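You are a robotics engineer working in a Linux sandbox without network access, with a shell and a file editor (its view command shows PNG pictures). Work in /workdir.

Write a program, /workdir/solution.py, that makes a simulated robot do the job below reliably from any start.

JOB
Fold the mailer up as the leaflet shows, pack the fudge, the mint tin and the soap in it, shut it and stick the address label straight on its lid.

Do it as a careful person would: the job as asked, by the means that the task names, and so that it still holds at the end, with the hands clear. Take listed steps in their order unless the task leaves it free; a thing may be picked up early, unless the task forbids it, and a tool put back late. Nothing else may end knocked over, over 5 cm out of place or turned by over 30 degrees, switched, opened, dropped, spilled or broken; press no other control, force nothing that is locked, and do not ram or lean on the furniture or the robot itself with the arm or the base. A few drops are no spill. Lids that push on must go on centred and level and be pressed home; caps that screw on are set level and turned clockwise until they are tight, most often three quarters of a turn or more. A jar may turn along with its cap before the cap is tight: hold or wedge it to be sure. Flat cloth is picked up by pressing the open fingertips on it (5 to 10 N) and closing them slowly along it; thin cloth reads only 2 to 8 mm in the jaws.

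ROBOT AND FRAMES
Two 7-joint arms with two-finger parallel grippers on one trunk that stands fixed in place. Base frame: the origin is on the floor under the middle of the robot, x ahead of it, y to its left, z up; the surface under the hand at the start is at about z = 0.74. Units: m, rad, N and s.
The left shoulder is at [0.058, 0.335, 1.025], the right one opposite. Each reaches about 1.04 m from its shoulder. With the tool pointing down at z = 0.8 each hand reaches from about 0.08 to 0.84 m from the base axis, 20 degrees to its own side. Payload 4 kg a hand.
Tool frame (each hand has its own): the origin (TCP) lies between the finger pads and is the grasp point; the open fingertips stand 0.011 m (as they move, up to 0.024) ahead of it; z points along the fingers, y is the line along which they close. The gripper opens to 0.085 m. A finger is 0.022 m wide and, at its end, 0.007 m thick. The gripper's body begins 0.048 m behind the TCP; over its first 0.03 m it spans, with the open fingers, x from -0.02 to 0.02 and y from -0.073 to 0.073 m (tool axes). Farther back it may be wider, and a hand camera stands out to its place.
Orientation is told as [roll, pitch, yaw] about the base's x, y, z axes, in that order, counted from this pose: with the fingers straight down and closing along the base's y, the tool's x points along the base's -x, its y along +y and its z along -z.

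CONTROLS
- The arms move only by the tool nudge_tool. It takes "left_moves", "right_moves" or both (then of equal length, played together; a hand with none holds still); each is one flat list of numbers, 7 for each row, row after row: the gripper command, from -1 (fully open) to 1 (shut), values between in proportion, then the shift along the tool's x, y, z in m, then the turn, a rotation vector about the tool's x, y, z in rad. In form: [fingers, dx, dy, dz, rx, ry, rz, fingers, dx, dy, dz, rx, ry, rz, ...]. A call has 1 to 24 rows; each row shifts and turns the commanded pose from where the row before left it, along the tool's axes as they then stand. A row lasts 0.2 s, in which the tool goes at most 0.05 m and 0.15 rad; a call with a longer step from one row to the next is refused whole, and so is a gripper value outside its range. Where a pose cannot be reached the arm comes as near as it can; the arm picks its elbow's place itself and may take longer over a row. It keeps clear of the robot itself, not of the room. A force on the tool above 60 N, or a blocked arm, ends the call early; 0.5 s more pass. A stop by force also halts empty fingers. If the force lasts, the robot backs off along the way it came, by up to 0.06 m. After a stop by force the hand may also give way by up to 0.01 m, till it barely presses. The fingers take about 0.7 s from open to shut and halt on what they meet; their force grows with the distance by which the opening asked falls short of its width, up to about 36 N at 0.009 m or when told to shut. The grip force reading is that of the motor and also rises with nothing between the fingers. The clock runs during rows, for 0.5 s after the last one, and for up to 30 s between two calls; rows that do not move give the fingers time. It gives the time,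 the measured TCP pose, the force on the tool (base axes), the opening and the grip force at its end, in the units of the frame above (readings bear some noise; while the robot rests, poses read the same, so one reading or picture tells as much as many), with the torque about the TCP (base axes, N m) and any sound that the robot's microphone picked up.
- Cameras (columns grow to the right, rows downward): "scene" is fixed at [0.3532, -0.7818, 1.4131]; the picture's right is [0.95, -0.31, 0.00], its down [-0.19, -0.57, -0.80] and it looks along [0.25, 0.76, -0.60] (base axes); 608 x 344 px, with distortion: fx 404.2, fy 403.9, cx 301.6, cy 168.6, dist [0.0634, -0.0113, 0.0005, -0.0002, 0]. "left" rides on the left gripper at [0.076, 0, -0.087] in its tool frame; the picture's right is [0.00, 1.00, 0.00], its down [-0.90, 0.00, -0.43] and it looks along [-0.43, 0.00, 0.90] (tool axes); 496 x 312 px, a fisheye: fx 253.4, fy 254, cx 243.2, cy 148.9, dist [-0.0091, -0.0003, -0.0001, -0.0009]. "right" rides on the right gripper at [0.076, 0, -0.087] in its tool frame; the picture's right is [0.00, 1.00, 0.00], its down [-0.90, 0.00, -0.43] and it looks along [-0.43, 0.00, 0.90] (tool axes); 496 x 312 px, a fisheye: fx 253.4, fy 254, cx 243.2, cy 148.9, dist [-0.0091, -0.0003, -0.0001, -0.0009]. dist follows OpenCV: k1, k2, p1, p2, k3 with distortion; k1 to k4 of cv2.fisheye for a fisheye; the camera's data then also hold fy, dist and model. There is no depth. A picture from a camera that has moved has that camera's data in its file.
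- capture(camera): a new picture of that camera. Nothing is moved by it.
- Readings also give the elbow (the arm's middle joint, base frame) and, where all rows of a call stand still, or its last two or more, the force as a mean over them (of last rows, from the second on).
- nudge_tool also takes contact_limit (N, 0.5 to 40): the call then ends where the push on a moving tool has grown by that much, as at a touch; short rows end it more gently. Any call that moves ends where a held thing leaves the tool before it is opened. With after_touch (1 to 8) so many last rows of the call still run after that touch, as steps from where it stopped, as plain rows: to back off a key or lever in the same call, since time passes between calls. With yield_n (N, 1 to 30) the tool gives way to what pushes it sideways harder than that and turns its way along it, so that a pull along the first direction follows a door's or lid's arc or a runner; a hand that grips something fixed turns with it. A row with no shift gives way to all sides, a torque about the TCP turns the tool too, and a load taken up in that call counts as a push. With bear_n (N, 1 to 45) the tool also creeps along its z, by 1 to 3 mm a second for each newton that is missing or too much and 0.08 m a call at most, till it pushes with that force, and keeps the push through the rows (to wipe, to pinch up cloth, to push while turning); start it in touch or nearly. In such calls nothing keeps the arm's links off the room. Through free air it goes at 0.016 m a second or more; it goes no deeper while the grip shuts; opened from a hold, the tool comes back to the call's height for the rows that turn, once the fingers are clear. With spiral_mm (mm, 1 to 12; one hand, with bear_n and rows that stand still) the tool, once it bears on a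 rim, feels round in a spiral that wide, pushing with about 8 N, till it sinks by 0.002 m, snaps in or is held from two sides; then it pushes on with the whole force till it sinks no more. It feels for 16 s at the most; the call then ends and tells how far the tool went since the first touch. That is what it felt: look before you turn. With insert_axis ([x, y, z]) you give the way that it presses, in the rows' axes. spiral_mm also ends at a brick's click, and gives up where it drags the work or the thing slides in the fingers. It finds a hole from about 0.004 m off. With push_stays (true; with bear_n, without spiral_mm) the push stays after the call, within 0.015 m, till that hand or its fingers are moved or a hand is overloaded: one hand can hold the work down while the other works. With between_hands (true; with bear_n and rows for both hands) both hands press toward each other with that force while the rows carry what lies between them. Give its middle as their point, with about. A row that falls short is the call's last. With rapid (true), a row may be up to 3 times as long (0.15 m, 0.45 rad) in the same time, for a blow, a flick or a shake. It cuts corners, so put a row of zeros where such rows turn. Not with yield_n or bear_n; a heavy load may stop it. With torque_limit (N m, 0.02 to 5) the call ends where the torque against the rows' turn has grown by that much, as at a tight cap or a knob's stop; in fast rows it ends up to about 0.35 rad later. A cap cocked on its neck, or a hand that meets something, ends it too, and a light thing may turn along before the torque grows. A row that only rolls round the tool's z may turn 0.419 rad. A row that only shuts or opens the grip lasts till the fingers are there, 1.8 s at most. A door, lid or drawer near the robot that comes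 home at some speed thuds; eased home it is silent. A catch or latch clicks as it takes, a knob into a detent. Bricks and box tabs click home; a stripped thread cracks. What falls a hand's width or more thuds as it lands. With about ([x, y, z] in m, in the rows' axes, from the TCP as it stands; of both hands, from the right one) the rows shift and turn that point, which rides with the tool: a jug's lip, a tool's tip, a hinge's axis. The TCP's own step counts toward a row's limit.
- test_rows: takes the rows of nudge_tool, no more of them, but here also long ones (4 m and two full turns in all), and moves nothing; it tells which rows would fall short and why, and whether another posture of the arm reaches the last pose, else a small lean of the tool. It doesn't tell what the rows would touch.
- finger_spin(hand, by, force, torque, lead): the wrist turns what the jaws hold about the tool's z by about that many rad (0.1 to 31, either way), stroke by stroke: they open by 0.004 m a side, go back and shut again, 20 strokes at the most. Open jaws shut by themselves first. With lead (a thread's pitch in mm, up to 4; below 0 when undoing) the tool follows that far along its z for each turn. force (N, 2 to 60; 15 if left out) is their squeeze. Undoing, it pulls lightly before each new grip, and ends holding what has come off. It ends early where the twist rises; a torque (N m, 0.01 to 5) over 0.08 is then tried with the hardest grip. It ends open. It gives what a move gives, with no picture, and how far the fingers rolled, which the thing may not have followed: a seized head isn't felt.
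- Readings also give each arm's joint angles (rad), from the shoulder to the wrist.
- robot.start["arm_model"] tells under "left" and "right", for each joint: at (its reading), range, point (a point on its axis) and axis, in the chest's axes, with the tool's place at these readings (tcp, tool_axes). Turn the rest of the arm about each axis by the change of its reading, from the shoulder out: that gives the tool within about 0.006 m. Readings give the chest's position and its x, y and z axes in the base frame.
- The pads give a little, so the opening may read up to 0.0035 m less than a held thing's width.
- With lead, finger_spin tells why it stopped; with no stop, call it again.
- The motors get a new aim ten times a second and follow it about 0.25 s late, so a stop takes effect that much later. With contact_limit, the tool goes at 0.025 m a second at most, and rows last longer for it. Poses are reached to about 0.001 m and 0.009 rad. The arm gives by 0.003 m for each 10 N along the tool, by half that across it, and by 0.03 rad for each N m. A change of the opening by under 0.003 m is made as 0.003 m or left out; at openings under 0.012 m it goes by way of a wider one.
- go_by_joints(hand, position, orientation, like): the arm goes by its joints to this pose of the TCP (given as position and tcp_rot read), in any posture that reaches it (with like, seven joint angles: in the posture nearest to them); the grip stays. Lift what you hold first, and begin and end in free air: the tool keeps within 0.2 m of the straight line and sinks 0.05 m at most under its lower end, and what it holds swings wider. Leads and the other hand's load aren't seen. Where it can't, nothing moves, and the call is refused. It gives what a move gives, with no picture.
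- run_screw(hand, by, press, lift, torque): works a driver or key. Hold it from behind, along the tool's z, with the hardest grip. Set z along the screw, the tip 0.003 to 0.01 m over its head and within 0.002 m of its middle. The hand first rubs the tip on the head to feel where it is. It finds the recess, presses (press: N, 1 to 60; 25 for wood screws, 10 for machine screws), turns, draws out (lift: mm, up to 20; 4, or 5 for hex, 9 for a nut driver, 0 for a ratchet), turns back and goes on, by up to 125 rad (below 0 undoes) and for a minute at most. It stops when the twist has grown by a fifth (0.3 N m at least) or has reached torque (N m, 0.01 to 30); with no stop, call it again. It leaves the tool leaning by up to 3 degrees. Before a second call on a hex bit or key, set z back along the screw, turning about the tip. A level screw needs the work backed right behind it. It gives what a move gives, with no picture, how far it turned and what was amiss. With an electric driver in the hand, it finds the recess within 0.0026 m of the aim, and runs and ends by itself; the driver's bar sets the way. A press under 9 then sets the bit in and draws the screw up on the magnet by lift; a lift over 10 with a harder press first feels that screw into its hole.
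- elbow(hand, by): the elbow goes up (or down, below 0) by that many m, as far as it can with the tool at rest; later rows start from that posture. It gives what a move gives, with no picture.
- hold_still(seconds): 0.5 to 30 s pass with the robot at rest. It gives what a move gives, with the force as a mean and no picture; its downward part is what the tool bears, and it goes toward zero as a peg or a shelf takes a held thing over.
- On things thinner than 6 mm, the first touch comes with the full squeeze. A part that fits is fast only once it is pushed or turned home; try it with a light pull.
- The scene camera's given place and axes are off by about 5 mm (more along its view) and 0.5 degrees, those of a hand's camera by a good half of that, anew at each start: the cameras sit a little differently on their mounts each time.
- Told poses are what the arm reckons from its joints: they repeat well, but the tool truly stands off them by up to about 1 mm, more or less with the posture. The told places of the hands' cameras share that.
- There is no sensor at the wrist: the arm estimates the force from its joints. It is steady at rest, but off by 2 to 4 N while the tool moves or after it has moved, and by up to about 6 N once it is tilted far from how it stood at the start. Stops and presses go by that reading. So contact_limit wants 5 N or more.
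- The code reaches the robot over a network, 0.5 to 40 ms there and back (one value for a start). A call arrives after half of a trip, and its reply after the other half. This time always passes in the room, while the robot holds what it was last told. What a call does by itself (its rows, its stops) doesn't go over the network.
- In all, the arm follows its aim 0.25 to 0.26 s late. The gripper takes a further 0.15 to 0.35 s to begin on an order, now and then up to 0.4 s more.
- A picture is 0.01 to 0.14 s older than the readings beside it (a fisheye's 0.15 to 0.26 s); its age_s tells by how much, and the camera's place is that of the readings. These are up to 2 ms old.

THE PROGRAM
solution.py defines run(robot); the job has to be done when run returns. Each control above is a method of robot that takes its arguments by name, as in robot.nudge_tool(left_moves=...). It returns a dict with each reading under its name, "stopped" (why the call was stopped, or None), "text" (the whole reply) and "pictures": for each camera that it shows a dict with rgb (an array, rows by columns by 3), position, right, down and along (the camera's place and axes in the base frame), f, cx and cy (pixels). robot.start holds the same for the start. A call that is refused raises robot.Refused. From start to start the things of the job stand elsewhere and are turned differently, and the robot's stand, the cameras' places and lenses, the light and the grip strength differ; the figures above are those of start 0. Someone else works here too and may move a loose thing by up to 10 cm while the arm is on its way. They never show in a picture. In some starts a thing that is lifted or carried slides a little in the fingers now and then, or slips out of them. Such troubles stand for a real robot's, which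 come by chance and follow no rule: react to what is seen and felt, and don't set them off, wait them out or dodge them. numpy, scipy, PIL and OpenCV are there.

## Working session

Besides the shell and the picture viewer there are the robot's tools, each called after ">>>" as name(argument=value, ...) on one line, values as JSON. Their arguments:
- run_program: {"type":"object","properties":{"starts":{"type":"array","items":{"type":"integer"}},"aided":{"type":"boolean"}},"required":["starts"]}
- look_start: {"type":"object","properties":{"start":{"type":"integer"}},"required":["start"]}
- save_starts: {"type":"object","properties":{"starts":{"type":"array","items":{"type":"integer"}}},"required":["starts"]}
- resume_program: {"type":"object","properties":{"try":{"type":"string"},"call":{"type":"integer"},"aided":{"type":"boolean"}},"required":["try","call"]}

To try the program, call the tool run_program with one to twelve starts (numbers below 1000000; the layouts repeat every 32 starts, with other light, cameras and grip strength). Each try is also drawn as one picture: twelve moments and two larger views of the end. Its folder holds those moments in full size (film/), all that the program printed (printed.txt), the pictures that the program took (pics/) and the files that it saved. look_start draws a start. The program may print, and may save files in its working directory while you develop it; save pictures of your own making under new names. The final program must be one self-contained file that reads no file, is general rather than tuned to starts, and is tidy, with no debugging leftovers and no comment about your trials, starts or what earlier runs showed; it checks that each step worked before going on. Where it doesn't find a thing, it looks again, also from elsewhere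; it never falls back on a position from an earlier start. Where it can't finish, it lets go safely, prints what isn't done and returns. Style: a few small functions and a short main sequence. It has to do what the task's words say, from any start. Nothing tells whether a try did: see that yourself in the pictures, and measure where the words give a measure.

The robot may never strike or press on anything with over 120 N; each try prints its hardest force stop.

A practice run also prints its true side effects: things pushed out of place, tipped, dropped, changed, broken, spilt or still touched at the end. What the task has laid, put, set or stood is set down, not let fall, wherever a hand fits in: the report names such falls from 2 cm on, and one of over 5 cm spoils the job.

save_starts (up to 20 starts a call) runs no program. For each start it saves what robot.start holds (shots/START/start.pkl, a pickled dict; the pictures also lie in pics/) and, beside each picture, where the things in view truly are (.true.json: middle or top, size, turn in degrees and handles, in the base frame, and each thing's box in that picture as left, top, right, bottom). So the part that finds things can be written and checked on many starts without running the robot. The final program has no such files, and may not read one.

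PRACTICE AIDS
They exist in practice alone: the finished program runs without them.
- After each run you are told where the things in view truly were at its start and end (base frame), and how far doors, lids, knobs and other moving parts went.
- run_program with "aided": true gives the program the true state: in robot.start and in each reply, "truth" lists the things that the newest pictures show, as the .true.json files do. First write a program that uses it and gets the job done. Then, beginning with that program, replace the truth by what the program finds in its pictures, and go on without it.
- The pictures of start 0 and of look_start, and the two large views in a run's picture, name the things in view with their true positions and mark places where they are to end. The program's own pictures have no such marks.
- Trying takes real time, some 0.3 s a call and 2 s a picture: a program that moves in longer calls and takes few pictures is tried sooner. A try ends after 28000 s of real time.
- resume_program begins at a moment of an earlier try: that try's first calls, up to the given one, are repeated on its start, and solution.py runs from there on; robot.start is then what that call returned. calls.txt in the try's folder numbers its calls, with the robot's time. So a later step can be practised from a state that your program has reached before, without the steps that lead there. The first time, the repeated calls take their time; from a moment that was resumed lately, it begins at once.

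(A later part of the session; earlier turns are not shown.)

>>> run_program(starts=[126,127,128,129,132,133,137,139,140,147,150,152], aided=true)

```text
start 126: the program ran to its end; ended at 1017 s after 557 calls; force stops 0; side effects: none; picture: runs/079_start126/film.png
truly, at the start (base frame, m): mailer middle [0.546, -0.054, 0.741], turned -82.0 degrees; fudge middle [0.715, 0.186, 0.748], turned -125.0 degrees; mailer inside top [0.55, -0.054, 0.743], turned -82.0 degrees; mint tin middle [0.699, 0.369, 0.748], turned -17.0 degrees; soap middle [0.481, 0.318, 0.748], turned 30.0 degrees; address label middle [0.62, -0.409, 0.816], turned -102.0 degrees; mailer front wall middle [0.454, -0.068, 0.741], turned to 0.0 degrees (shut 90.0, open 0.0); mailer right front ear middle [0.472, -0.188, 0.741], turned to -0.0 degrees (shut 90.0, open 0.0); mailer left inner wall middle [0.517, 0.152, 0.741], turned to 0.0 degrees (shut 90.0, open 0.0); mailer left wall top middle [0.522, 0.115, 0.741], turned to 0.0 degrees (shut 90.0, open 0.0); mailer right outer wall middle [0.565, -0.186, 0.741], turned to -0.0 degrees (shut 90.0, open 0.0); mailer right wall top middle [0.571, -0.224, 0.741], turned to 0.0 degrees (shut 90.0, open 0.0); mailer left outer wall middle [0.527, 0.077, 0.741], turned to -0.0 degrees (shut 90.0, open 0.0); mailer left front ear middle [0.438, 0.052, 0.741], turned to -0.0 degrees (shut 90.0, open 0.0); mailer right inner wall middle [0.576, -0.26, 0.741], turned to 0.0 degrees (shut 90.0, open 0.0); mailer left back ear middle [0.62, 0.079, 0.741], turned to 0.0 degrees (shut 90.0, open 0.0)
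truly, at the end (base frame, m): address label middle [0.536, 0.004, 0.811], turned -90.0 degrees
truly, parts that move: mailer front wall turns from 90 (shut) to 0 (open) degrees: 0 at the start, 0 to 143.3 on the way, 89.4 at the end; mailer right front ear turns from 90 (shut) to 0 (open) degrees: -0 at the start, -1.1 to 157.8 on the way, 89.6 at the end; mailer left inner wall turns from 90 (shut) to 0 (open) degrees: 0 at the start, 0 to 154.4 on the way, 89.6 at the end; mailer left wall top turns from 90 (shut) to 0 (open) degrees: 0 at the start, 0 to 94 on the way, 89.8 at the end; mailer right outer wall turns from 90 (shut) to 0 (open) degrees: -0 at the start, -0 to 90.5 on the way, 89.6 at the end; mailer right wall top turns from 90 (shut) to 0 (open) degrees: 0 at the start, 0 to 94 on the way, 90.6 at the end; mailer left outer wall turns from 90 (shut) to 0 (open) degrees: -0 at the start, -0 to 90.5 on the way, 89.6 at the end; mailer left front ear turns from 90 (shut) to 0 (open) degrees: -0 at the start, -17.8 to 156.2 on the way, 89.5 at the end

start 127: the program ran to its end; ended at 1034 s after 558 calls; force stops 0; side effects: none; picture: runs/079_start127/film.png
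truly, at the start (base frame, m): mailer middle [0.521, 0.024, 0.741], turned -84.0 degrees; fudge middle [0.61, 0.47, 0.748], turned -145.0 degrees; mailer inside top [0.525, 0.024, 0.743], turned -84.0 degrees; mint tin middle [0.766, 0.346, 0.748], turned -19.0 degrees; soap middle [0.628, 0.313, 0.748], turned -59.0 degrees; address label middle [0.651, -0.248, 0.816], turned -116.0 degrees; mailer left inner wall middle [0.5, 0.231, 0.741], turned to 0.0 degrees (shut 90.0, open 0.0); mailer left wall top middle [0.504, 0.194, 0.741], turned to 0.0 degrees (shut 90.0, open 0.0); mailer right front ear middle [0.442, -0.106, 0.741], turned to -0.0 degrees (shut 90.0, open 0.0); mailer right outer wall middle [0.535, -0.108, 0.741], turned to -0.0 degrees (shut 90.0, open 0.0); mailer front wall middle [0.429, 0.014, 0.741], turned to 0.0 degrees (shut 90.0, open 0.0); mailer left outer wall middle [0.508, 0.156, 0.741], turned to -0.0 degrees (shut 90.0, open 0.0); mailer right wall top middle [0.539, -0.146, 0.741], turned to 0.0 degrees (shut 90.0, open 0.0); mailer right inner wall middle [0.543, -0.183, 0.741], turned to 0.0 degrees (shut 90.0, open 0.0); mailer left back ear middle [0.601, 0.154, 0.741], turned to 0.0 degrees (shut 90.0, open 0.0); mailer left front ear middle [0.417, 0.135, 0.741], turned to -0.0 degrees (shut 90.0, open 0.0)
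truly, at the end (base frame, m): address label middle [0.533, 0.0, 0.811], turned -91.0 degrees
truly, parts that move: mailer left inner wall turns from 90 (shut) to 0 (open) degrees: 0 at the start, 0 to 154.5 on the way, 90.2 at the end; mailer left wall top turns from 90 (shut) to 0 (open) degrees: 0 at the start, 0 to 94 on the way, 89.2 at the end; mailer right front ear turns from 90 (shut) to 0 (open) degrees: -0 at the start, -5.4 to 155.8 on the way, 89.5 at the end; mailer right outer wall turns from 90 (shut) to 0 (open) degrees: -0 at the start, -0 to 90.5 on the way, 89.6 at the end; mailer front wall turns from 90 (shut) to 0 (open) degrees: 0 at the start, 0 to 143.8 on the way, 89.4 at the end; mailer left outer wall turns from 90 (shut) to 0 (open) degrees: -0 at the start, -0 to 90.5 on the way, 89.6 at the end; mailer right wall top turns from 90 (shut) to 0 (open) degrees: 0 at the start, 0 to 94 on the way, 90.7 at the end; mailer right inner wall turns from 90 (shut) to 0 (open) degrees: 0 at the start, -0.1 to 154.6 on the way, 88.7 at the end

start 128: the program ran to its end; ended at 1059 s after 595 calls; force stops 0; side effects: none; picture: runs/079_start128/film.png
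truly, at the start (base frame, m): mailer middle [0.63, -0.033, 0.741], turned 138.0 degrees; fudge middle [0.671, 0.251, 0.748], turned -102.0 degrees; mailer inside top [0.627, -0.036, 0.743], turned 138.0 degrees; mint tin middle [0.567, 0.365, 0.748], turned -136.0 degrees; soap middle [0.501, 0.246, 0.748], turned 88.0 degrees; address label middle [0.684, -0.423, 0.816], turned -108.0 degrees; mailer right lid wing middle [0.421, -0.094, 0.741], turned to 0.0 degrees (shut 90.0, open 0.0); mailer lid middle [0.504, -0.17, 0.741], turned to -0.0 degrees (shut 90.0, open 0.0); mailer tuck flap middle [0.445, -0.235, 0.741], turned to -0.0 degrees (shut 90.0, open 0.0); mailer right front ear middle [0.602, 0.117, 0.741], turned to -0.0 degrees (shut 90.0, open 0.0); mailer right inner wall middle [0.476, 0.108, 0.741], turned to 0.0 degrees (shut 90.0, open 0.0); mailer right back ear middle [0.478, -0.019, 0.741], turned to 0.0 degrees (shut 90.0, open 0.0); mailer back wall middle [0.566, -0.102, 0.741], turned to -0.0 degrees (shut 90.0, open 0.0); mailer right wall top middle [0.504, 0.083, 0.741], turned to 0.0 degrees (shut 90.0, open 0.0); mailer left lid wing middle [0.587, -0.246, 0.741], turned to 0.0 degrees (shut 90.0, open 0.0); mailer right outer wall middle [0.532, 0.057, 0.741], turned to -0.0 degrees (shut 90.0, open 0.0)
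truly, at the end (base frame, m): address label middle [0.533, 0.003, 0.811], turned -91.0 degrees
truly, parts that move: mailer right lid wing turns from 90 (shut) to 0 (open) degrees: 0 at the start, 0 to 154.5 on the way, 90.2 at the end; mailer lid turns from 90 (shut) to 0 (open) degrees: -0 at the start, -3.3 to 91.5 on the way, 91.4 at the end; mailer tuck flap turns from 90 (shut) to 0 (open) degrees: -0 at the start, -0 to 128.7 on the way, 88.1 at the end; mailer right front ear turns from 90 (shut) to 0 (open) degrees: -0 at the start, -1 to 156.9 on the way, 89.6 at the end; mailer right inner wall turns from 90 (shut) to 0 (open) degrees: 0 at the start, 0 to 154.6 on the way, 88.7 at the end; mailer right back ear turns from 90 (shut) to 0 (open) degrees: 0 at the start, -5.4 to 152 on the way, 89.5 at the end; mailer back wall turns from 90 (shut) to 0 (open) degrees: -0 at the start, -0 to 143.7 on the way, 90.2 at the end; mailer right wall top turns from 90 (shut) to 0 (open) degrees: 0 at the start, 0 to 94 on the way, 90.7 at the end

start 129: the program ran to its end; ended at 1040 s after 562 calls; force stops 0; side effects: none; picture: runs/079_start129/film.png
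truly, at the start (base frame, m): mailer middle [0.562, 0.082, 0.741], turned -173.0 degrees; fudge middle [0.675, 0.444, 0.748], turned -35.0 degrees; mailer inside top [0.563, 0.078, 0.743], turned -173.0 degrees; mint tin middle [0.505, 0.554, 0.748], turned -167.0 degrees; soap middle [0.436, 0.397, 0.748], turned -156.0 degrees; address label middle [0.431, -0.327, 0.816], turned -65.0 degrees; mailer right back ear middle [0.453, -0.024, 0.741], turned to 0.0 degrees (shut 90.0, open 0.0); mailer right inner wall middle [0.356, 0.058, 0.741], turned to -0.0 degrees (shut 90.0, open 0.0); mailer right wall top middle [0.393, 0.062, 0.741], turned to -0.0 degrees (shut 90.0, open 0.0); mailer right outer wall middle [0.43, 0.066, 0.741], turned to -0.0 degrees (shut 90.0, open 0.0); mailer right lid wing middle [0.472, -0.116, 0.741], turned to 0.0 degrees (shut 90.0, open 0.0); mailer right front ear middle [0.431, 0.159, 0.741], turned to -0.0 degrees (shut 90.0, open 0.0); mailer back wall middle [0.573, -0.011, 0.741], turned to -0.0 degrees (shut 90.0, open 0.0); mailer lid middle [0.584, -0.103, 0.741], turned to -0.0 degrees (shut 90.0, open 0.0); label feeder middle [0.461, -0.313, 0.777], turned -65.0 degrees; mailer front wall middle [0.552, 0.174, 0.741], turned to 0.0 degrees (shut 90.0, open 0.0)
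truly, at the end (base frame, m): address label middle [0.531, 0.001, 0.81], turned -92.0 degrees
truly, parts that move: mailer right back ear turns from 90 (shut) to 0 (open) degrees: 0 at the start, -5.3 to 152.7 on the way, 89.5 at the end; mailer right inner wall turns from 90 (shut) to 0 (open) degrees: -0 at the start, -0.1 to 154.5 on the way, 88.8 at the end; mailer right wall top turns from 90 (shut) to 0 (open) degrees: -0 at the start, -0 to 94 on the way, 90.6 at the end; mailer right outer wall turns from 90 (shut) to 0 (open) degrees: -0 at the start, -0 to 90.5 on the way, 89.6 at the end; mailer right lid wing turns from 90 (shut) to 0 (open) degrees: 0 at the start, 0 to 159.3 on the way, 94.4 at the end; mailer right front ear turns from 90 (shut) to 0 (open) degrees: -0 at the start, -1.1 to 156.7 on the way, 89.5 at the end; mailer back wall turns from 90 (shut) to 0 (open) degrees: -0 at the start, -0 to 143.7 on the way, 90.8 at the end; mailer lid turns from 90 (shut) to 0 (open) degrees: -0 at the start, -3 to 91.5 on the way, 91 at the end

start 132: the program ran to its end; ended at 1002 s after 565 calls; force stops 0; side effects: none; picture: runs/079_start132/film.png
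truly, at the start (base frame, m): mailer middle [0.519, -0.04, 0.741], turned -99.0 degrees; fudge middle [0.629, 0.341, 0.748], turned -99.0 degrees; mailer inside top [0.523, -0.041, 0.743], turned -99.0 degrees; mint tin middle [0.684, 0.147, 0.748], turned -136.0 degrees; soap middle [0.506, 0.275, 0.748], turned -150.0 degrees; address label middle [0.658, -0.347, 0.816], turned -64.0 degrees; mailer right wall top middle [0.493, -0.209, 0.741], turned to 0.0 degrees (shut 90.0, open 0.0); mailer right outer wall middle [0.499, -0.172, 0.741], turned to -0.0 degrees (shut 90.0, open 0.0); mailer right inner wall middle [0.487, -0.246, 0.741], turned to 0.0 degrees (shut 90.0, open 0.0); mailer right back ear middle [0.591, -0.174, 0.741], turned to 0.0 degrees (shut 90.0, open 0.0); mailer right front ear middle [0.409, -0.146, 0.741], turned to -0.0 degrees (shut 90.0, open 0.0); mailer back wall middle [0.611, -0.055, 0.741], turned to -0.0 degrees (shut 90.0, open 0.0); mailer right lid wing middle [0.685, -0.18, 0.741], turned to 0.0 degrees (shut 90.0, open 0.0); mailer front wall middle [0.427, -0.026, 0.741], turned to 0.0 degrees (shut 90.0, open 0.0); label feeder middle [0.688, -0.333, 0.777], turned -64.0 degrees; mailer left inner wall middle [0.55, 0.165, 0.741], turned to 0.0 degrees (shut 90.0, open 0.0)
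truly, at the end (base frame, m): address label middle [0.533, 0.002, 0.81], turned -91.0 degrees
truly, parts that move: mailer right wall top turns from 90 (shut) to 0 (open) degrees: 0 at the start, -0.1 to 94 on the way, 90.8 at the end; mailer right outer wall turns from 90 (shut) to 0 (open) degrees: -0 at the start, -0 to 90.5 on the way, 89.6 at the end; mailer right inner wall turns from 90 (shut) to 0 (open) degrees: 0 at the start, -0.2 to 154.6 on the way, 88.6 at the end; mailer right back ear turns from 90 (shut) to 0 (open) degrees: 0 at the start, -0.9 to 151.4 on the way, 89.5 at the end; mailer right front ear turns from 90 (shut) to 0 (open) degrees: -0 at the start, -1.8 to 158 on the way, 89.7 at the end; mailer back wall turns from 90 (shut) to 0 (open) degrees: -0 at the start, -0 to 143.1 on the way, 90.5 at the end; mailer right lid wing turns from 90 (shut) to 0 (open) degrees: 0 at the start, 0 to 157.9 on the way, 92.8 at the end; mailer front wall turns from 90 (shut) to 0 (open) degrees: 0 at the start, 0 to 142.8 on the way, 89.4 at the end

start 133: the program ran to its end; ended at 1034 s after 581 calls; force stops 0; side effects: none; picture: runs/079_start133/film.png
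truly, at the start (base frame, m): mailer middle [0.549, 0.037, 0.741], turned -120.0 degrees; fudge middle [0.613, 0.496, 0.748], turned -83.0 degrees; mailer inside top [0.553, 0.035, 0.743], turned -120.0 degrees; mint tin middle [0.736, 0.302, 0.748], turned 1.0 degrees; soap middle [0.588, 0.335, 0.748], turned 79.0 degrees; address label middle [0.577, -0.331, 0.816], turned -69.0 degrees; mailer right wall top middle [0.463, -0.111, 0.741], turned to 0.0 degrees (shut 90.0, open 0.0); mailer right inner wall middle [0.444, -0.143, 0.741], turned to 0.0 degrees (shut 90.0, open 0.0); mailer right outer wall middle [0.482, -0.078, 0.741], turned to -0.0 degrees (shut 90.0, open 0.0); mailer right front ear middle [0.409, -0.021, 0.741], turned to -0.0 degrees (shut 90.0, open 0.0); mailer left front ear middle [0.531, 0.188, 0.741], turned to -0.0 degrees (shut 90.0, open 0.0); mailer right back ear middle [0.568, -0.114, 0.741], turned to 0.0 degrees (shut 90.0, open 0.0); mailer left wall top middle [0.635, 0.184, 0.741], turned to 0.0 degrees (shut 90.0, open 0.0); mailer front wall middle [0.469, 0.084, 0.741], turned to 0.0 degrees (shut 90.0, open 0.0); mailer left outer wall middle [0.616, 0.152, 0.741], turned to -0.0 degrees (shut 90.0, open 0.0); mailer left inner wall middle [0.654, 0.217, 0.741], turned to 0.0 degrees (shut 90.0, open 0.0)
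truly, at the end (base frame, m): address label middle [0.534, 0.002, 0.81], turned -92.0 degrees
truly, parts that move: mailer right wall top turns from 90 (shut) to 0 (open) degrees: 0 at the start, 0 to 94 on the way, 90.2 at the end; mailer right inner wall turns from 90 (shut) to 0 (open) degrees: 0 at the start, 0 to 154.6 on the way, 89.2 at the end; mailer right outer wall turns from 90 (shut) to 0 (open) degrees: -0 at the start, -0 to 90.5 on the way, 89.6 at the end; mailer right front ear turns from 90 (shut) to 0 (open) degrees: -0 at the start, -4.5 to 156.6 on the way, 89.6 at the end; mailer left front ear turns from 90 (shut) to 0 (open) degrees: -0 at the start, -17.2 to 155.8 on the way, 89.5 at the end; mailer right back ear turns from 90 (shut) to 0 (open) degrees: 0 at the start, -0.9 to 150.5 on the way, 89.5 at the end; mailer left wall top turns from 90 (shut) to 0 (open) degrees: 0 at the start, 0 to 93.4 on the way, 89.1 at the end; mailer front wall turns from 90 (shut) to 0 (open) degrees: 0 at the start, 0 to 143.6 on the way, 89.4 at the end

start 137: the program ran to its end; ended at 1038 s after 565 calls; force stops 0; side effects: none; picture: runs/079_start137/film.png
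truly, at the start (base frame, m): mailer middle [0.584, -0.028, 0.741], turned -56.0 degrees; fudge middle [0.764, 0.258, 0.748], turned 1.0 degrees; mailer inside top [0.587, -0.025, 0.743], turned -56.0 degrees; mint tin middle [0.676, 0.38, 0.748], turned -78.0 degrees; soap middle [0.511, 0.293, 0.748], turned 128.0 degrees; address label middle [0.636, -0.367, 0.816], turned -77.0 degrees; mailer front wall middle [0.507, -0.08, 0.741], turned to 0.0 degrees (shut 90.0, open 0.0); mailer right front ear middle [0.576, -0.18, 0.741], turned to -0.0 degrees (shut 90.0, open 0.0); mailer right outer wall middle [0.659, -0.138, 0.741], turned to -0.0 degrees (shut 90.0, open 0.0); mailer right wall top middle [0.68, -0.169, 0.741], turned to 0.0 degrees (shut 90.0, open 0.0); mailer left front ear middle [0.44, 0.021, 0.741], turned to -0.0 degrees (shut 90.0, open 0.0); mailer right inner wall middle [0.701, -0.2, 0.741], turned to 0.0 degrees (shut 90.0, open 0.0); mailer left inner wall middle [0.467, 0.144, 0.741], turned to 0.0 degrees (shut 90.0, open 0.0); mailer right back ear middle [0.729, -0.076, 0.741], turned to 0.0 degrees (shut 90.0, open 0.0); mailer back wall middle [0.662, 0.025, 0.741], turned to -0.0 degrees (shut 90.0, open 0.0); mailer left outer wall middle [0.509, 0.082, 0.741], turned to -0.0 degrees (shut 90.0, open 0.0)
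truly, at the end (base frame, m): address label middle [0.532, 0.001, 0.811], turned -91.0 degrees
truly, parts that move: mailer front wall turns from 90 (shut) to 0 (open) degrees: 0 at the start, 0 to 142.9 on the way, 89.4 at the end; mailer right front ear turns from 90 (shut) to 0 (open) degrees: -0 at the start, -4 to 156.3 on the way, 89.6 at the end; mailer right outer wall turns from 90 (shut) to 0 (open) degrees: -0 at the start, -0 to 90.5 on the way, 89.6 at the end; mailer right wall top turns from 90 (shut) to 0 (open) degrees: 0 at the start, 0 to 94 on the way, 90.6 at the end; mailer left front ear turns from 90 (shut) to 0 (open) degrees: -0 at the start, -15.5 to 154.8 on the way, 89.5 at the end; mailer right inner wall turns from 90 (shut) to 0 (open) degrees: 0 at the start, 0 to 154.6 on the way, 88.8 at the end; mailer left inner wall turns from 90 (shut) to 0 (open) degrees: 0 at the start, 0 to 154.4 on the way, 89.4 at the end; mailer right back ear turns from 90 (shut) to 0 (open) degrees: 0 at the start, -4.5 to 151.8 on the way, 89.5 at the end

start 139: the program ran to its end; ended at 991 s after 534 calls; force stops 0; side effects: none; picture: runs/079_start139/film.png
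truly, at the start (base frame, m): mailer middle [0.583, 0.173, 0.741], turned -59.0 degrees; fudge middle [0.822, 0.453, 0.748], turned 68.0 degrees; mailer inside top [0.586, 0.175, 0.743], turned -59.0 degrees; mint tin middle [0.713, 0.578, 0.748], turned -95.0 degrees; soap middle [0.59, 0.565, 0.748], turned 177.0 degrees; address label middle [0.621, -0.279, 0.816], turned -108.0 degrees; mailer front wall middle [0.503, 0.125, 0.741], turned to 0.0 degrees (shut 90.0, open 0.0); mailer right front ear middle [0.566, 0.022, 0.741], turned to -0.0 degrees (shut 90.0, open 0.0); mailer left inner wall middle [0.476, 0.352, 0.741], turned to 0.0 degrees (shut 90.0, open 0.0); mailer left front ear middle [0.441, 0.23, 0.741], turned to -0.0 degrees (shut 90.0, open 0.0); mailer left wall top middle [0.495, 0.32, 0.741], turned to -0.0 degrees (shut 90.0, open 0.0); mailer left outer wall middle [0.514, 0.287, 0.741], turned to -0.0 degrees (shut 90.0, open 0.0); mailer left back ear middle [0.599, 0.325, 0.741], turned to 0.0 degrees (shut 90.0, open 0.0); mailer right outer wall middle [0.651, 0.059, 0.741], turned to -0.0 degrees (shut 90.0, open 0.0); mailer right wall top middle [0.671, 0.027, 0.741], turned to 0.0 degrees (shut 90.0, open 0.0); mailer left lid wing middle [0.684, 0.365, 0.741], turned to 0.0 degrees (shut 90.0, open 0.0)
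truly, at the end (base frame, m): address label middle [0.533, 0.002, 0.81], turned -91.0 degrees
truly, parts that move: mailer front wall turns from 90 (shut) to 0 (open) degrees: 0 at the start, 0 to 143.6 on the way, 89.4 at the end; mailer right front ear turns from 90 (shut) to 0 (open) degrees: -0 at the start, -4.9 to 156.8 on the way, 89.6 at the end; mailer left inner wall turns from 90 (shut) to 0 (open) degrees: 0 at the start, 0 to 154.4 on the way, 89.5 at the end; mailer left front ear turns from 90 (shut) to 0 (open) degrees: -0 at the start, -17.4 to 155.2 on the way, 89.5 at the end; mailer left wall top turns from 90 (shut) to 0 (open) degrees: -0 at the start, -0 to 94 on the way, 89.9 at the end; mailer left outer wall turns from 90 (shut) to 0 (open) degrees: -0 at the start, -0 to 90.5 on the way, 89.6 at the end; mailer left back ear turns from 90 (shut) to 0 (open) degrees: 0 at the start, -17.9 to 150 on the way, 89.5 at the end; mailer right outer wall turns from 90 (shut) to 0 (open) degrees: -0 at the start, -0 to 90.5 on the way, 89.6 at the end

start 140: the program ran to its end; ended at 1015 s after 568 calls; force stops 0; side effects: none; picture: runs/079_start140/film.png
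truly, at the start (base frame, m): mailer middle [0.581, 0.041, 0.741], turned -11.0 degrees; fudge middle [0.779, 0.334, 0.748], turned 154.0 degrees; mailer inside top [0.582, 0.045, 0.743], turned -11.0 degrees; mint tin middle [0.601, 0.42, 0.748], turned 24.0 degrees; soap middle [0.495, 0.506, 0.748], turned 63.0 degrees; address label middle [0.564, -0.39, 0.816], turned -112.0 degrees; mailer front wall middle [0.563, -0.05, 0.741], turned to 0.0 degrees (shut 90.0, open 0.0); mailer left front ear middle [0.444, -0.026, 0.741], turned to -0.0 degrees (shut 90.0, open 0.0); mailer right front ear middle [0.683, -0.072, 0.741], turned to -0.0 degrees (shut 90.0, open 0.0); mailer left outer wall middle [0.45, 0.067, 0.741], turned to -0.0 degrees (shut 90.0, open 0.0); mailer tuck flap middle [0.633, 0.31, 0.741], turned to -0.0 degrees (shut 90.0, open 0.0); mailer left wall top middle [0.413, 0.074, 0.741], turned to -0.0 degrees (shut 90.0, open 0.0); mailer right outer wall middle [0.711, 0.016, 0.741], turned to -0.0 degrees (shut 90.0, open 0.0); mailer left lid wing middle [0.505, 0.245, 0.741], turned to 0.0 degrees (shut 90.0, open 0.0); mailer left inner wall middle [0.377, 0.081, 0.741], turned to -0.0 degrees (shut 90.0, open 0.0); mailer right wall top middle [0.749, 0.009, 0.741], turned to 0.0 degrees (shut 90.0, open 0.0)
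truly, at the end (base frame, m): address label middle [0.536, 0.003, 0.81], turned -91.0 degrees
truly, parts that move: mailer front wall turns from 90 (shut) to 0 (open) degrees: 0 at the start, -0.1 to 143 on the way, 89.4 at the end; mailer left front ear turns from 90 (shut) to 0 (open) degrees: -0 at the start, -16.2 to 154.2 on the way, 89.5 at the end; mailer right front ear turns from 90 (shut) to 0 (open) degrees: -0 at the start, -1.1 to 157.1 on the way, 89.7 at the end; mailer left outer wall turns from 90 (shut) to 0 (open) degrees: -0 at the start, -0 to 90.5 on the way, 89.6 at the end; mailer tuck flap turns from 90 (shut) to 0 (open) degrees: -0 at the start, -0 to 128.9 on the way, 88.1 at the end; mailer left wall top turns from 90 (shut) to 0 (open) degrees: -0 at the start, -0 to 94.2 on the way, 89.9 at the end; mailer right outer wall turns from 90 (shut) to 0 (open) degrees: -0 at the start, -0 to 90.5 on the way, 89.6 at the end; mailer left lid wing turns from 90 (shut) to 0 (open) degrees: 0 at the start, 0 to 159.8 on the way, 89.2 at the end

start 147: the program ran to its end; ended at 635 s after 340 calls; force stops 0; side effects: none; picture: runs/079_start147/film.png
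truly, at the start (base frame, m): mailer middle [0.55, -0.092, 0.741], turned -77.0 degrees; fudge middle [0.611, 0.241, 0.748], turned -161.0 degrees; mailer inside top [0.554, -0.091, 0.743], turned -77.0 degrees; mint tin middle [0.575, 0.364, 0.748], turned 138.0 degrees; soap middle [0.728, 0.177, 0.748], turned 177.0 degrees; address label middle [0.718, -0.457, 0.816], turned -52.0 degrees; mailer right front ear middle [0.488, -0.231, 0.741], turned to -0.0 degrees (shut 90.0, open 0.0); mailer right outer wall middle [0.58, -0.222, 0.741], turned to -0.0 degrees (shut 90.0, open 0.0); mailer right wall top middle [0.588, -0.259, 0.741], turned to 0.0 degrees (shut 90.0, open 0.0); mailer front wall middle [0.46, -0.113, 0.741], turned to 0.0 degrees (shut 90.0, open 0.0); mailer right inner wall middle [0.597, -0.295, 0.741], turned to 0.0 degrees (shut 90.0, open 0.0); mailer right back ear middle [0.667, -0.19, 0.741], turned to 0.0 degrees (shut 90.0, open 0.0); mailer left inner wall middle [0.504, 0.111, 0.741], turned to 0.0 degrees (shut 90.0, open 0.0); mailer back wall middle [0.642, -0.071, 0.741], turned to -0.0 degrees (shut 90.0, open 0.0); mailer left wall top middle [0.512, 0.075, 0.741], turned to 0.0 degrees (shut 90.0, open 0.0); mailer left front ear middle [0.434, 0.006, 0.741], turned to -0.0 degrees (shut 90.0, open 0.0)
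truly, at the end (base frame, m): mailer middle [0.525, 0.029, 0.741], turned -90.0 degrees; fudge middle [0.679, 0.496, 0.748], turned -161.0 degrees; mailer inside top [0.529, 0.029, 0.743], turned -90.0 degrees; mint tin middle [0.608, 0.388, 0.748], turned 137.0 degrees; soap middle [0.725, 0.327, 0.748], turned 177.0 degrees; address label middle [0.718, -0.457, 0.816], turned -52.0 degrees; mailer left lid wing middle [0.584, 0.142, 0.868], turned to 0.0 degrees (shut 90.0, open 0.0); mailer tuck flap middle [0.585, 0.029, 0.956], turned to 0.0 degrees (shut 90.0, open 0.0); mailer right lid wing middle [0.585, -0.084, 0.868], turned to 0.0 degrees (shut 90.0, open 0.0)
truly, parts that move: mailer right front ear turns from 90 (shut) to 0 (open) degrees: -0 at the start, -5.1 to 156.5 on the way, 90 at the end; mailer right outer wall turns from 90 (shut) to 0 (open) degrees: -0 at the start, -0 to 1 on the way, 0 at the end; mailer right wall top turns from 90 (shut) to 0 (open) degrees: 0 at the start, 0 to 0.3 on the way, -0 at the end; mailer front wall turns from 90 (shut) to 0 (open) degrees: 0 at the start, 0 to 143.8 on the way, 90.9 at the end; mailer right inner wall turns from 90 (shut) to 0 (open) degrees: 0 at the start, -0.1 to 0 on the way, 0 at the end; mailer right back ear turns from 90 (shut) to 0 (open) degrees: 0 at the start, -5 to 150.6 on the way, 88.8 at the end; mailer left inner wall turns from 90 (shut) to 0 (open) degrees: 0 at the start, 0 to 154.5 on the way, 88.7 at the end; mailer back wall turns from 90 (shut) to 0 (open) degrees: -0 at the start, -0 to 143.6 on the way, 89.8 at the end
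Stopped: bend inner did not work. Not done: fold tray, pack goods, shut mailer, label mailer

start 150: the program ran to its end; ended at 1004 s after 550 calls; force stops 0; side effects: none; picture: runs/079_start150/film.png
truly, at the start (base frame, m): mailer middle [0.519, -0.096, 0.741], turned -101.0 degrees; fudge middle [0.762, 0.332, 0.748], turned 163.0 degrees; mailer inside top [0.523, -0.097, 0.743], turned -101.0 degrees; mint tin middle [0.61, 0.315, 0.748], turned 33.0 degrees; soap middle [0.802, 0.153, 0.748], turned 66.0 degrees; address label middle [0.694, -0.358, 0.816], turned -111.0 degrees; mailer left inner wall middle [0.56, 0.108, 0.741], turned to 0.0 degrees (shut 90.0, open 0.0); mailer left wall top middle [0.553, 0.071, 0.741], turned to 0.0 degrees (shut 90.0, open 0.0); mailer left front ear middle [0.453, 0.041, 0.741], turned to -0.0 degrees (shut 90.0, open 0.0); mailer left outer wall middle [0.545, 0.034, 0.741], turned to -0.0 degrees (shut 90.0, open 0.0); mailer right front ear middle [0.405, -0.197, 0.741], turned to -0.0 degrees (shut 90.0, open 0.0); mailer right outer wall middle [0.493, -0.227, 0.741], turned to -0.0 degrees (shut 90.0, open 0.0); mailer left back ear middle [0.633, 0.005, 0.741], turned to 0.0 degrees (shut 90.0, open 0.0); mailer right wall top middle [0.486, -0.264, 0.741], turned to 0.0 degrees (shut 90.0, open 0.0); mailer right inner wall middle [0.478, -0.3, 0.741], turned to 0.0 degrees (shut 90.0, open 0.0); mailer front wall middle [0.428, -0.078, 0.741], turned to 0.0 degrees (shut 90.0, open 0.0)
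truly, at the end (base frame, m): address label middle [0.533, 0.005, 0.81], turned -91.0 degrees
truly, parts that move: mailer left inner wall turns from 90 (shut) to 0 (open) degrees: 0 at the start, 0 to 152.1 on the way, 89.3 at the end; mailer left wall top turns from 90 (shut) to 0 (open) degrees: 0 at the start, 0 to 94.1 on the way, 90.1 at the end; mailer left front ear turns from 90 (shut) to 0 (open) degrees: -0 at the start, -15.6 to 155.4 on the way, 89.5 at the end; mailer left outer wall turns from 90 (shut) to 0 (open) degrees: -0 at the start, -0 to 90.5 on the way, 89.6 at the end; mailer right front ear turns from 90 (shut) to 0 (open) degrees: -0 at the start, -13.6 to 157.8 on the way, 89.5 at the end; mailer right outer wall turns from 90 (shut) to 0 (open) degrees: -0 at the start, -0 to 90.5 on the way, 89.6 at the end; mailer left back ear turns from 90 (shut) to 0 (open) degrees: 0 at the start, -17.7 to 150.7 on the way, 89.5 at the end; mailer right wall top turns from 90 (shut) to 0 (open) degrees: 0 at the start, 0 to 94 on the way, 90.6 at the end

start 152: the program ran to its end; ended at 662 s after 361 calls; force stops 0; side effects: none; picture: runs/079_start152/film.png
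truly, at the start (base frame, m): mailer middle [0.644, 0.153, 0.741], turned 153.0 degrees; fudge middle [0.644, 0.436, 0.748], turned 161.0 degrees; mailer inside top [0.642, 0.149, 0.743], turned 153.0 degrees; mint tin middle [0.411, 0.462, 0.748], turned 83.0 degrees; soap middle [0.47, 0.358, 0.748], turned 134.0 degrees; address label middle [0.429, -0.294, 0.816], turned -115.0 degrees; mailer right lid wing middle [0.459, 0.04, 0.741], turned to 0.0 degrees (shut 90.0, open 0.0); mailer right inner wall middle [0.459, 0.248, 0.741], turned to 0.0 degrees (shut 90.0, open 0.0); mailer tuck flap middle [0.519, -0.09, 0.741], turned to -0.0 degrees (shut 90.0, open 0.0); mailer right front ear middle [0.579, 0.29, 0.741], turned to -0.0 degrees (shut 90.0, open 0.0); mailer right back ear middle [0.494, 0.127, 0.741], turned to 0.0 degrees (shut 90.0, open 0.0); mailer right wall top middle [0.492, 0.231, 0.741], turned to 0.0 degrees (shut 90.0, open 0.0); mailer lid middle [0.559, -0.012, 0.741], turned to -0.0 degrees (shut 90.0, open 0.0); mailer right outer wall middle [0.526, 0.214, 0.741], turned to -0.0 degrees (shut 90.0, open 0.0); mailer back wall middle [0.601, 0.07, 0.741], turned to -0.0 degrees (shut 90.0, open 0.0); label feeder middle [0.459, -0.308, 0.777], turned -115.0 degrees
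truly, at the end (base frame, m): mailer middle [0.523, 0.146, 0.741], turned -83.0 degrees; fudge middle [0.644, 0.436, 0.748], turned 161.0 degrees; mailer inside top [0.527, 0.147, 0.743], turned -83.0 degrees; mint tin middle [0.416, 0.519, 0.748], turned 83.0 degrees; soap middle [0.536, 0.532, 0.748], turned 134.0 degrees; address label middle [0.429, -0.294, 0.816], turned -115.0 degrees; mailer tuck flap middle [0.591, 0.154, 0.956], turned to 0.0 degrees (shut 90.0, open 0.0); mailer left lid wing middle [0.573, 0.266, 0.868], turned to 0.1 degrees (shut 90.0, open 0.0); mailer lid middle [0.587, 0.154, 0.868], turned to -0.1 degrees (shut 90.0, open 0.0); mailer left wall top middle [0.511, 0.241, 0.81], turned to 92.3 degrees (shut 90.0, open 0.0); label feeder middle [0.459, -0.308, 0.777], turned -115.0 degrees
truly, parts that move: mailer right lid wing turns from 90 (shut) to 0 (open) degrees: 0 at the start, 0 to 0.1 on the way, 0.1 at the end; mailer right inner wall turns from 90 (shut) to 0 (open) degrees: 0 at the start, -0.1 to 0.1 on the way, -0 at the end; mailer tuck flap turns from 90 (shut) to 0 (open) degrees: -0 at the start, -0 to -0 on the way, 0 at the end; mailer right front ear turns from 90 (shut) to 0 (open) degrees: -0 at the start, -1.7 to 154.3 on the way, 89.3 at the end; mailer right back ear turns from 90 (shut) to 0 (open) degrees: 0 at the start, -5 to 151.2 on the way, 89.3 at the end; mailer right wall top turns from 90 (shut) to 0 (open) degrees: 0 at the start, 0 to 0.3 on the way, 0.3 at the end; mailer lid turns from 90 (shut) to 0 (open) degrees: -0 at the start, -0.1 to -0 on the way, -0.1 at the end; mailer right outer wall turns from 90 (shut) to 0 (open) degrees: -0 at the start, -0 to 0.8 on the way, 0.4 at the end
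Stopped: roll in did not work. Not done: fold tray, pack goods, shut mailer, label mailer
```

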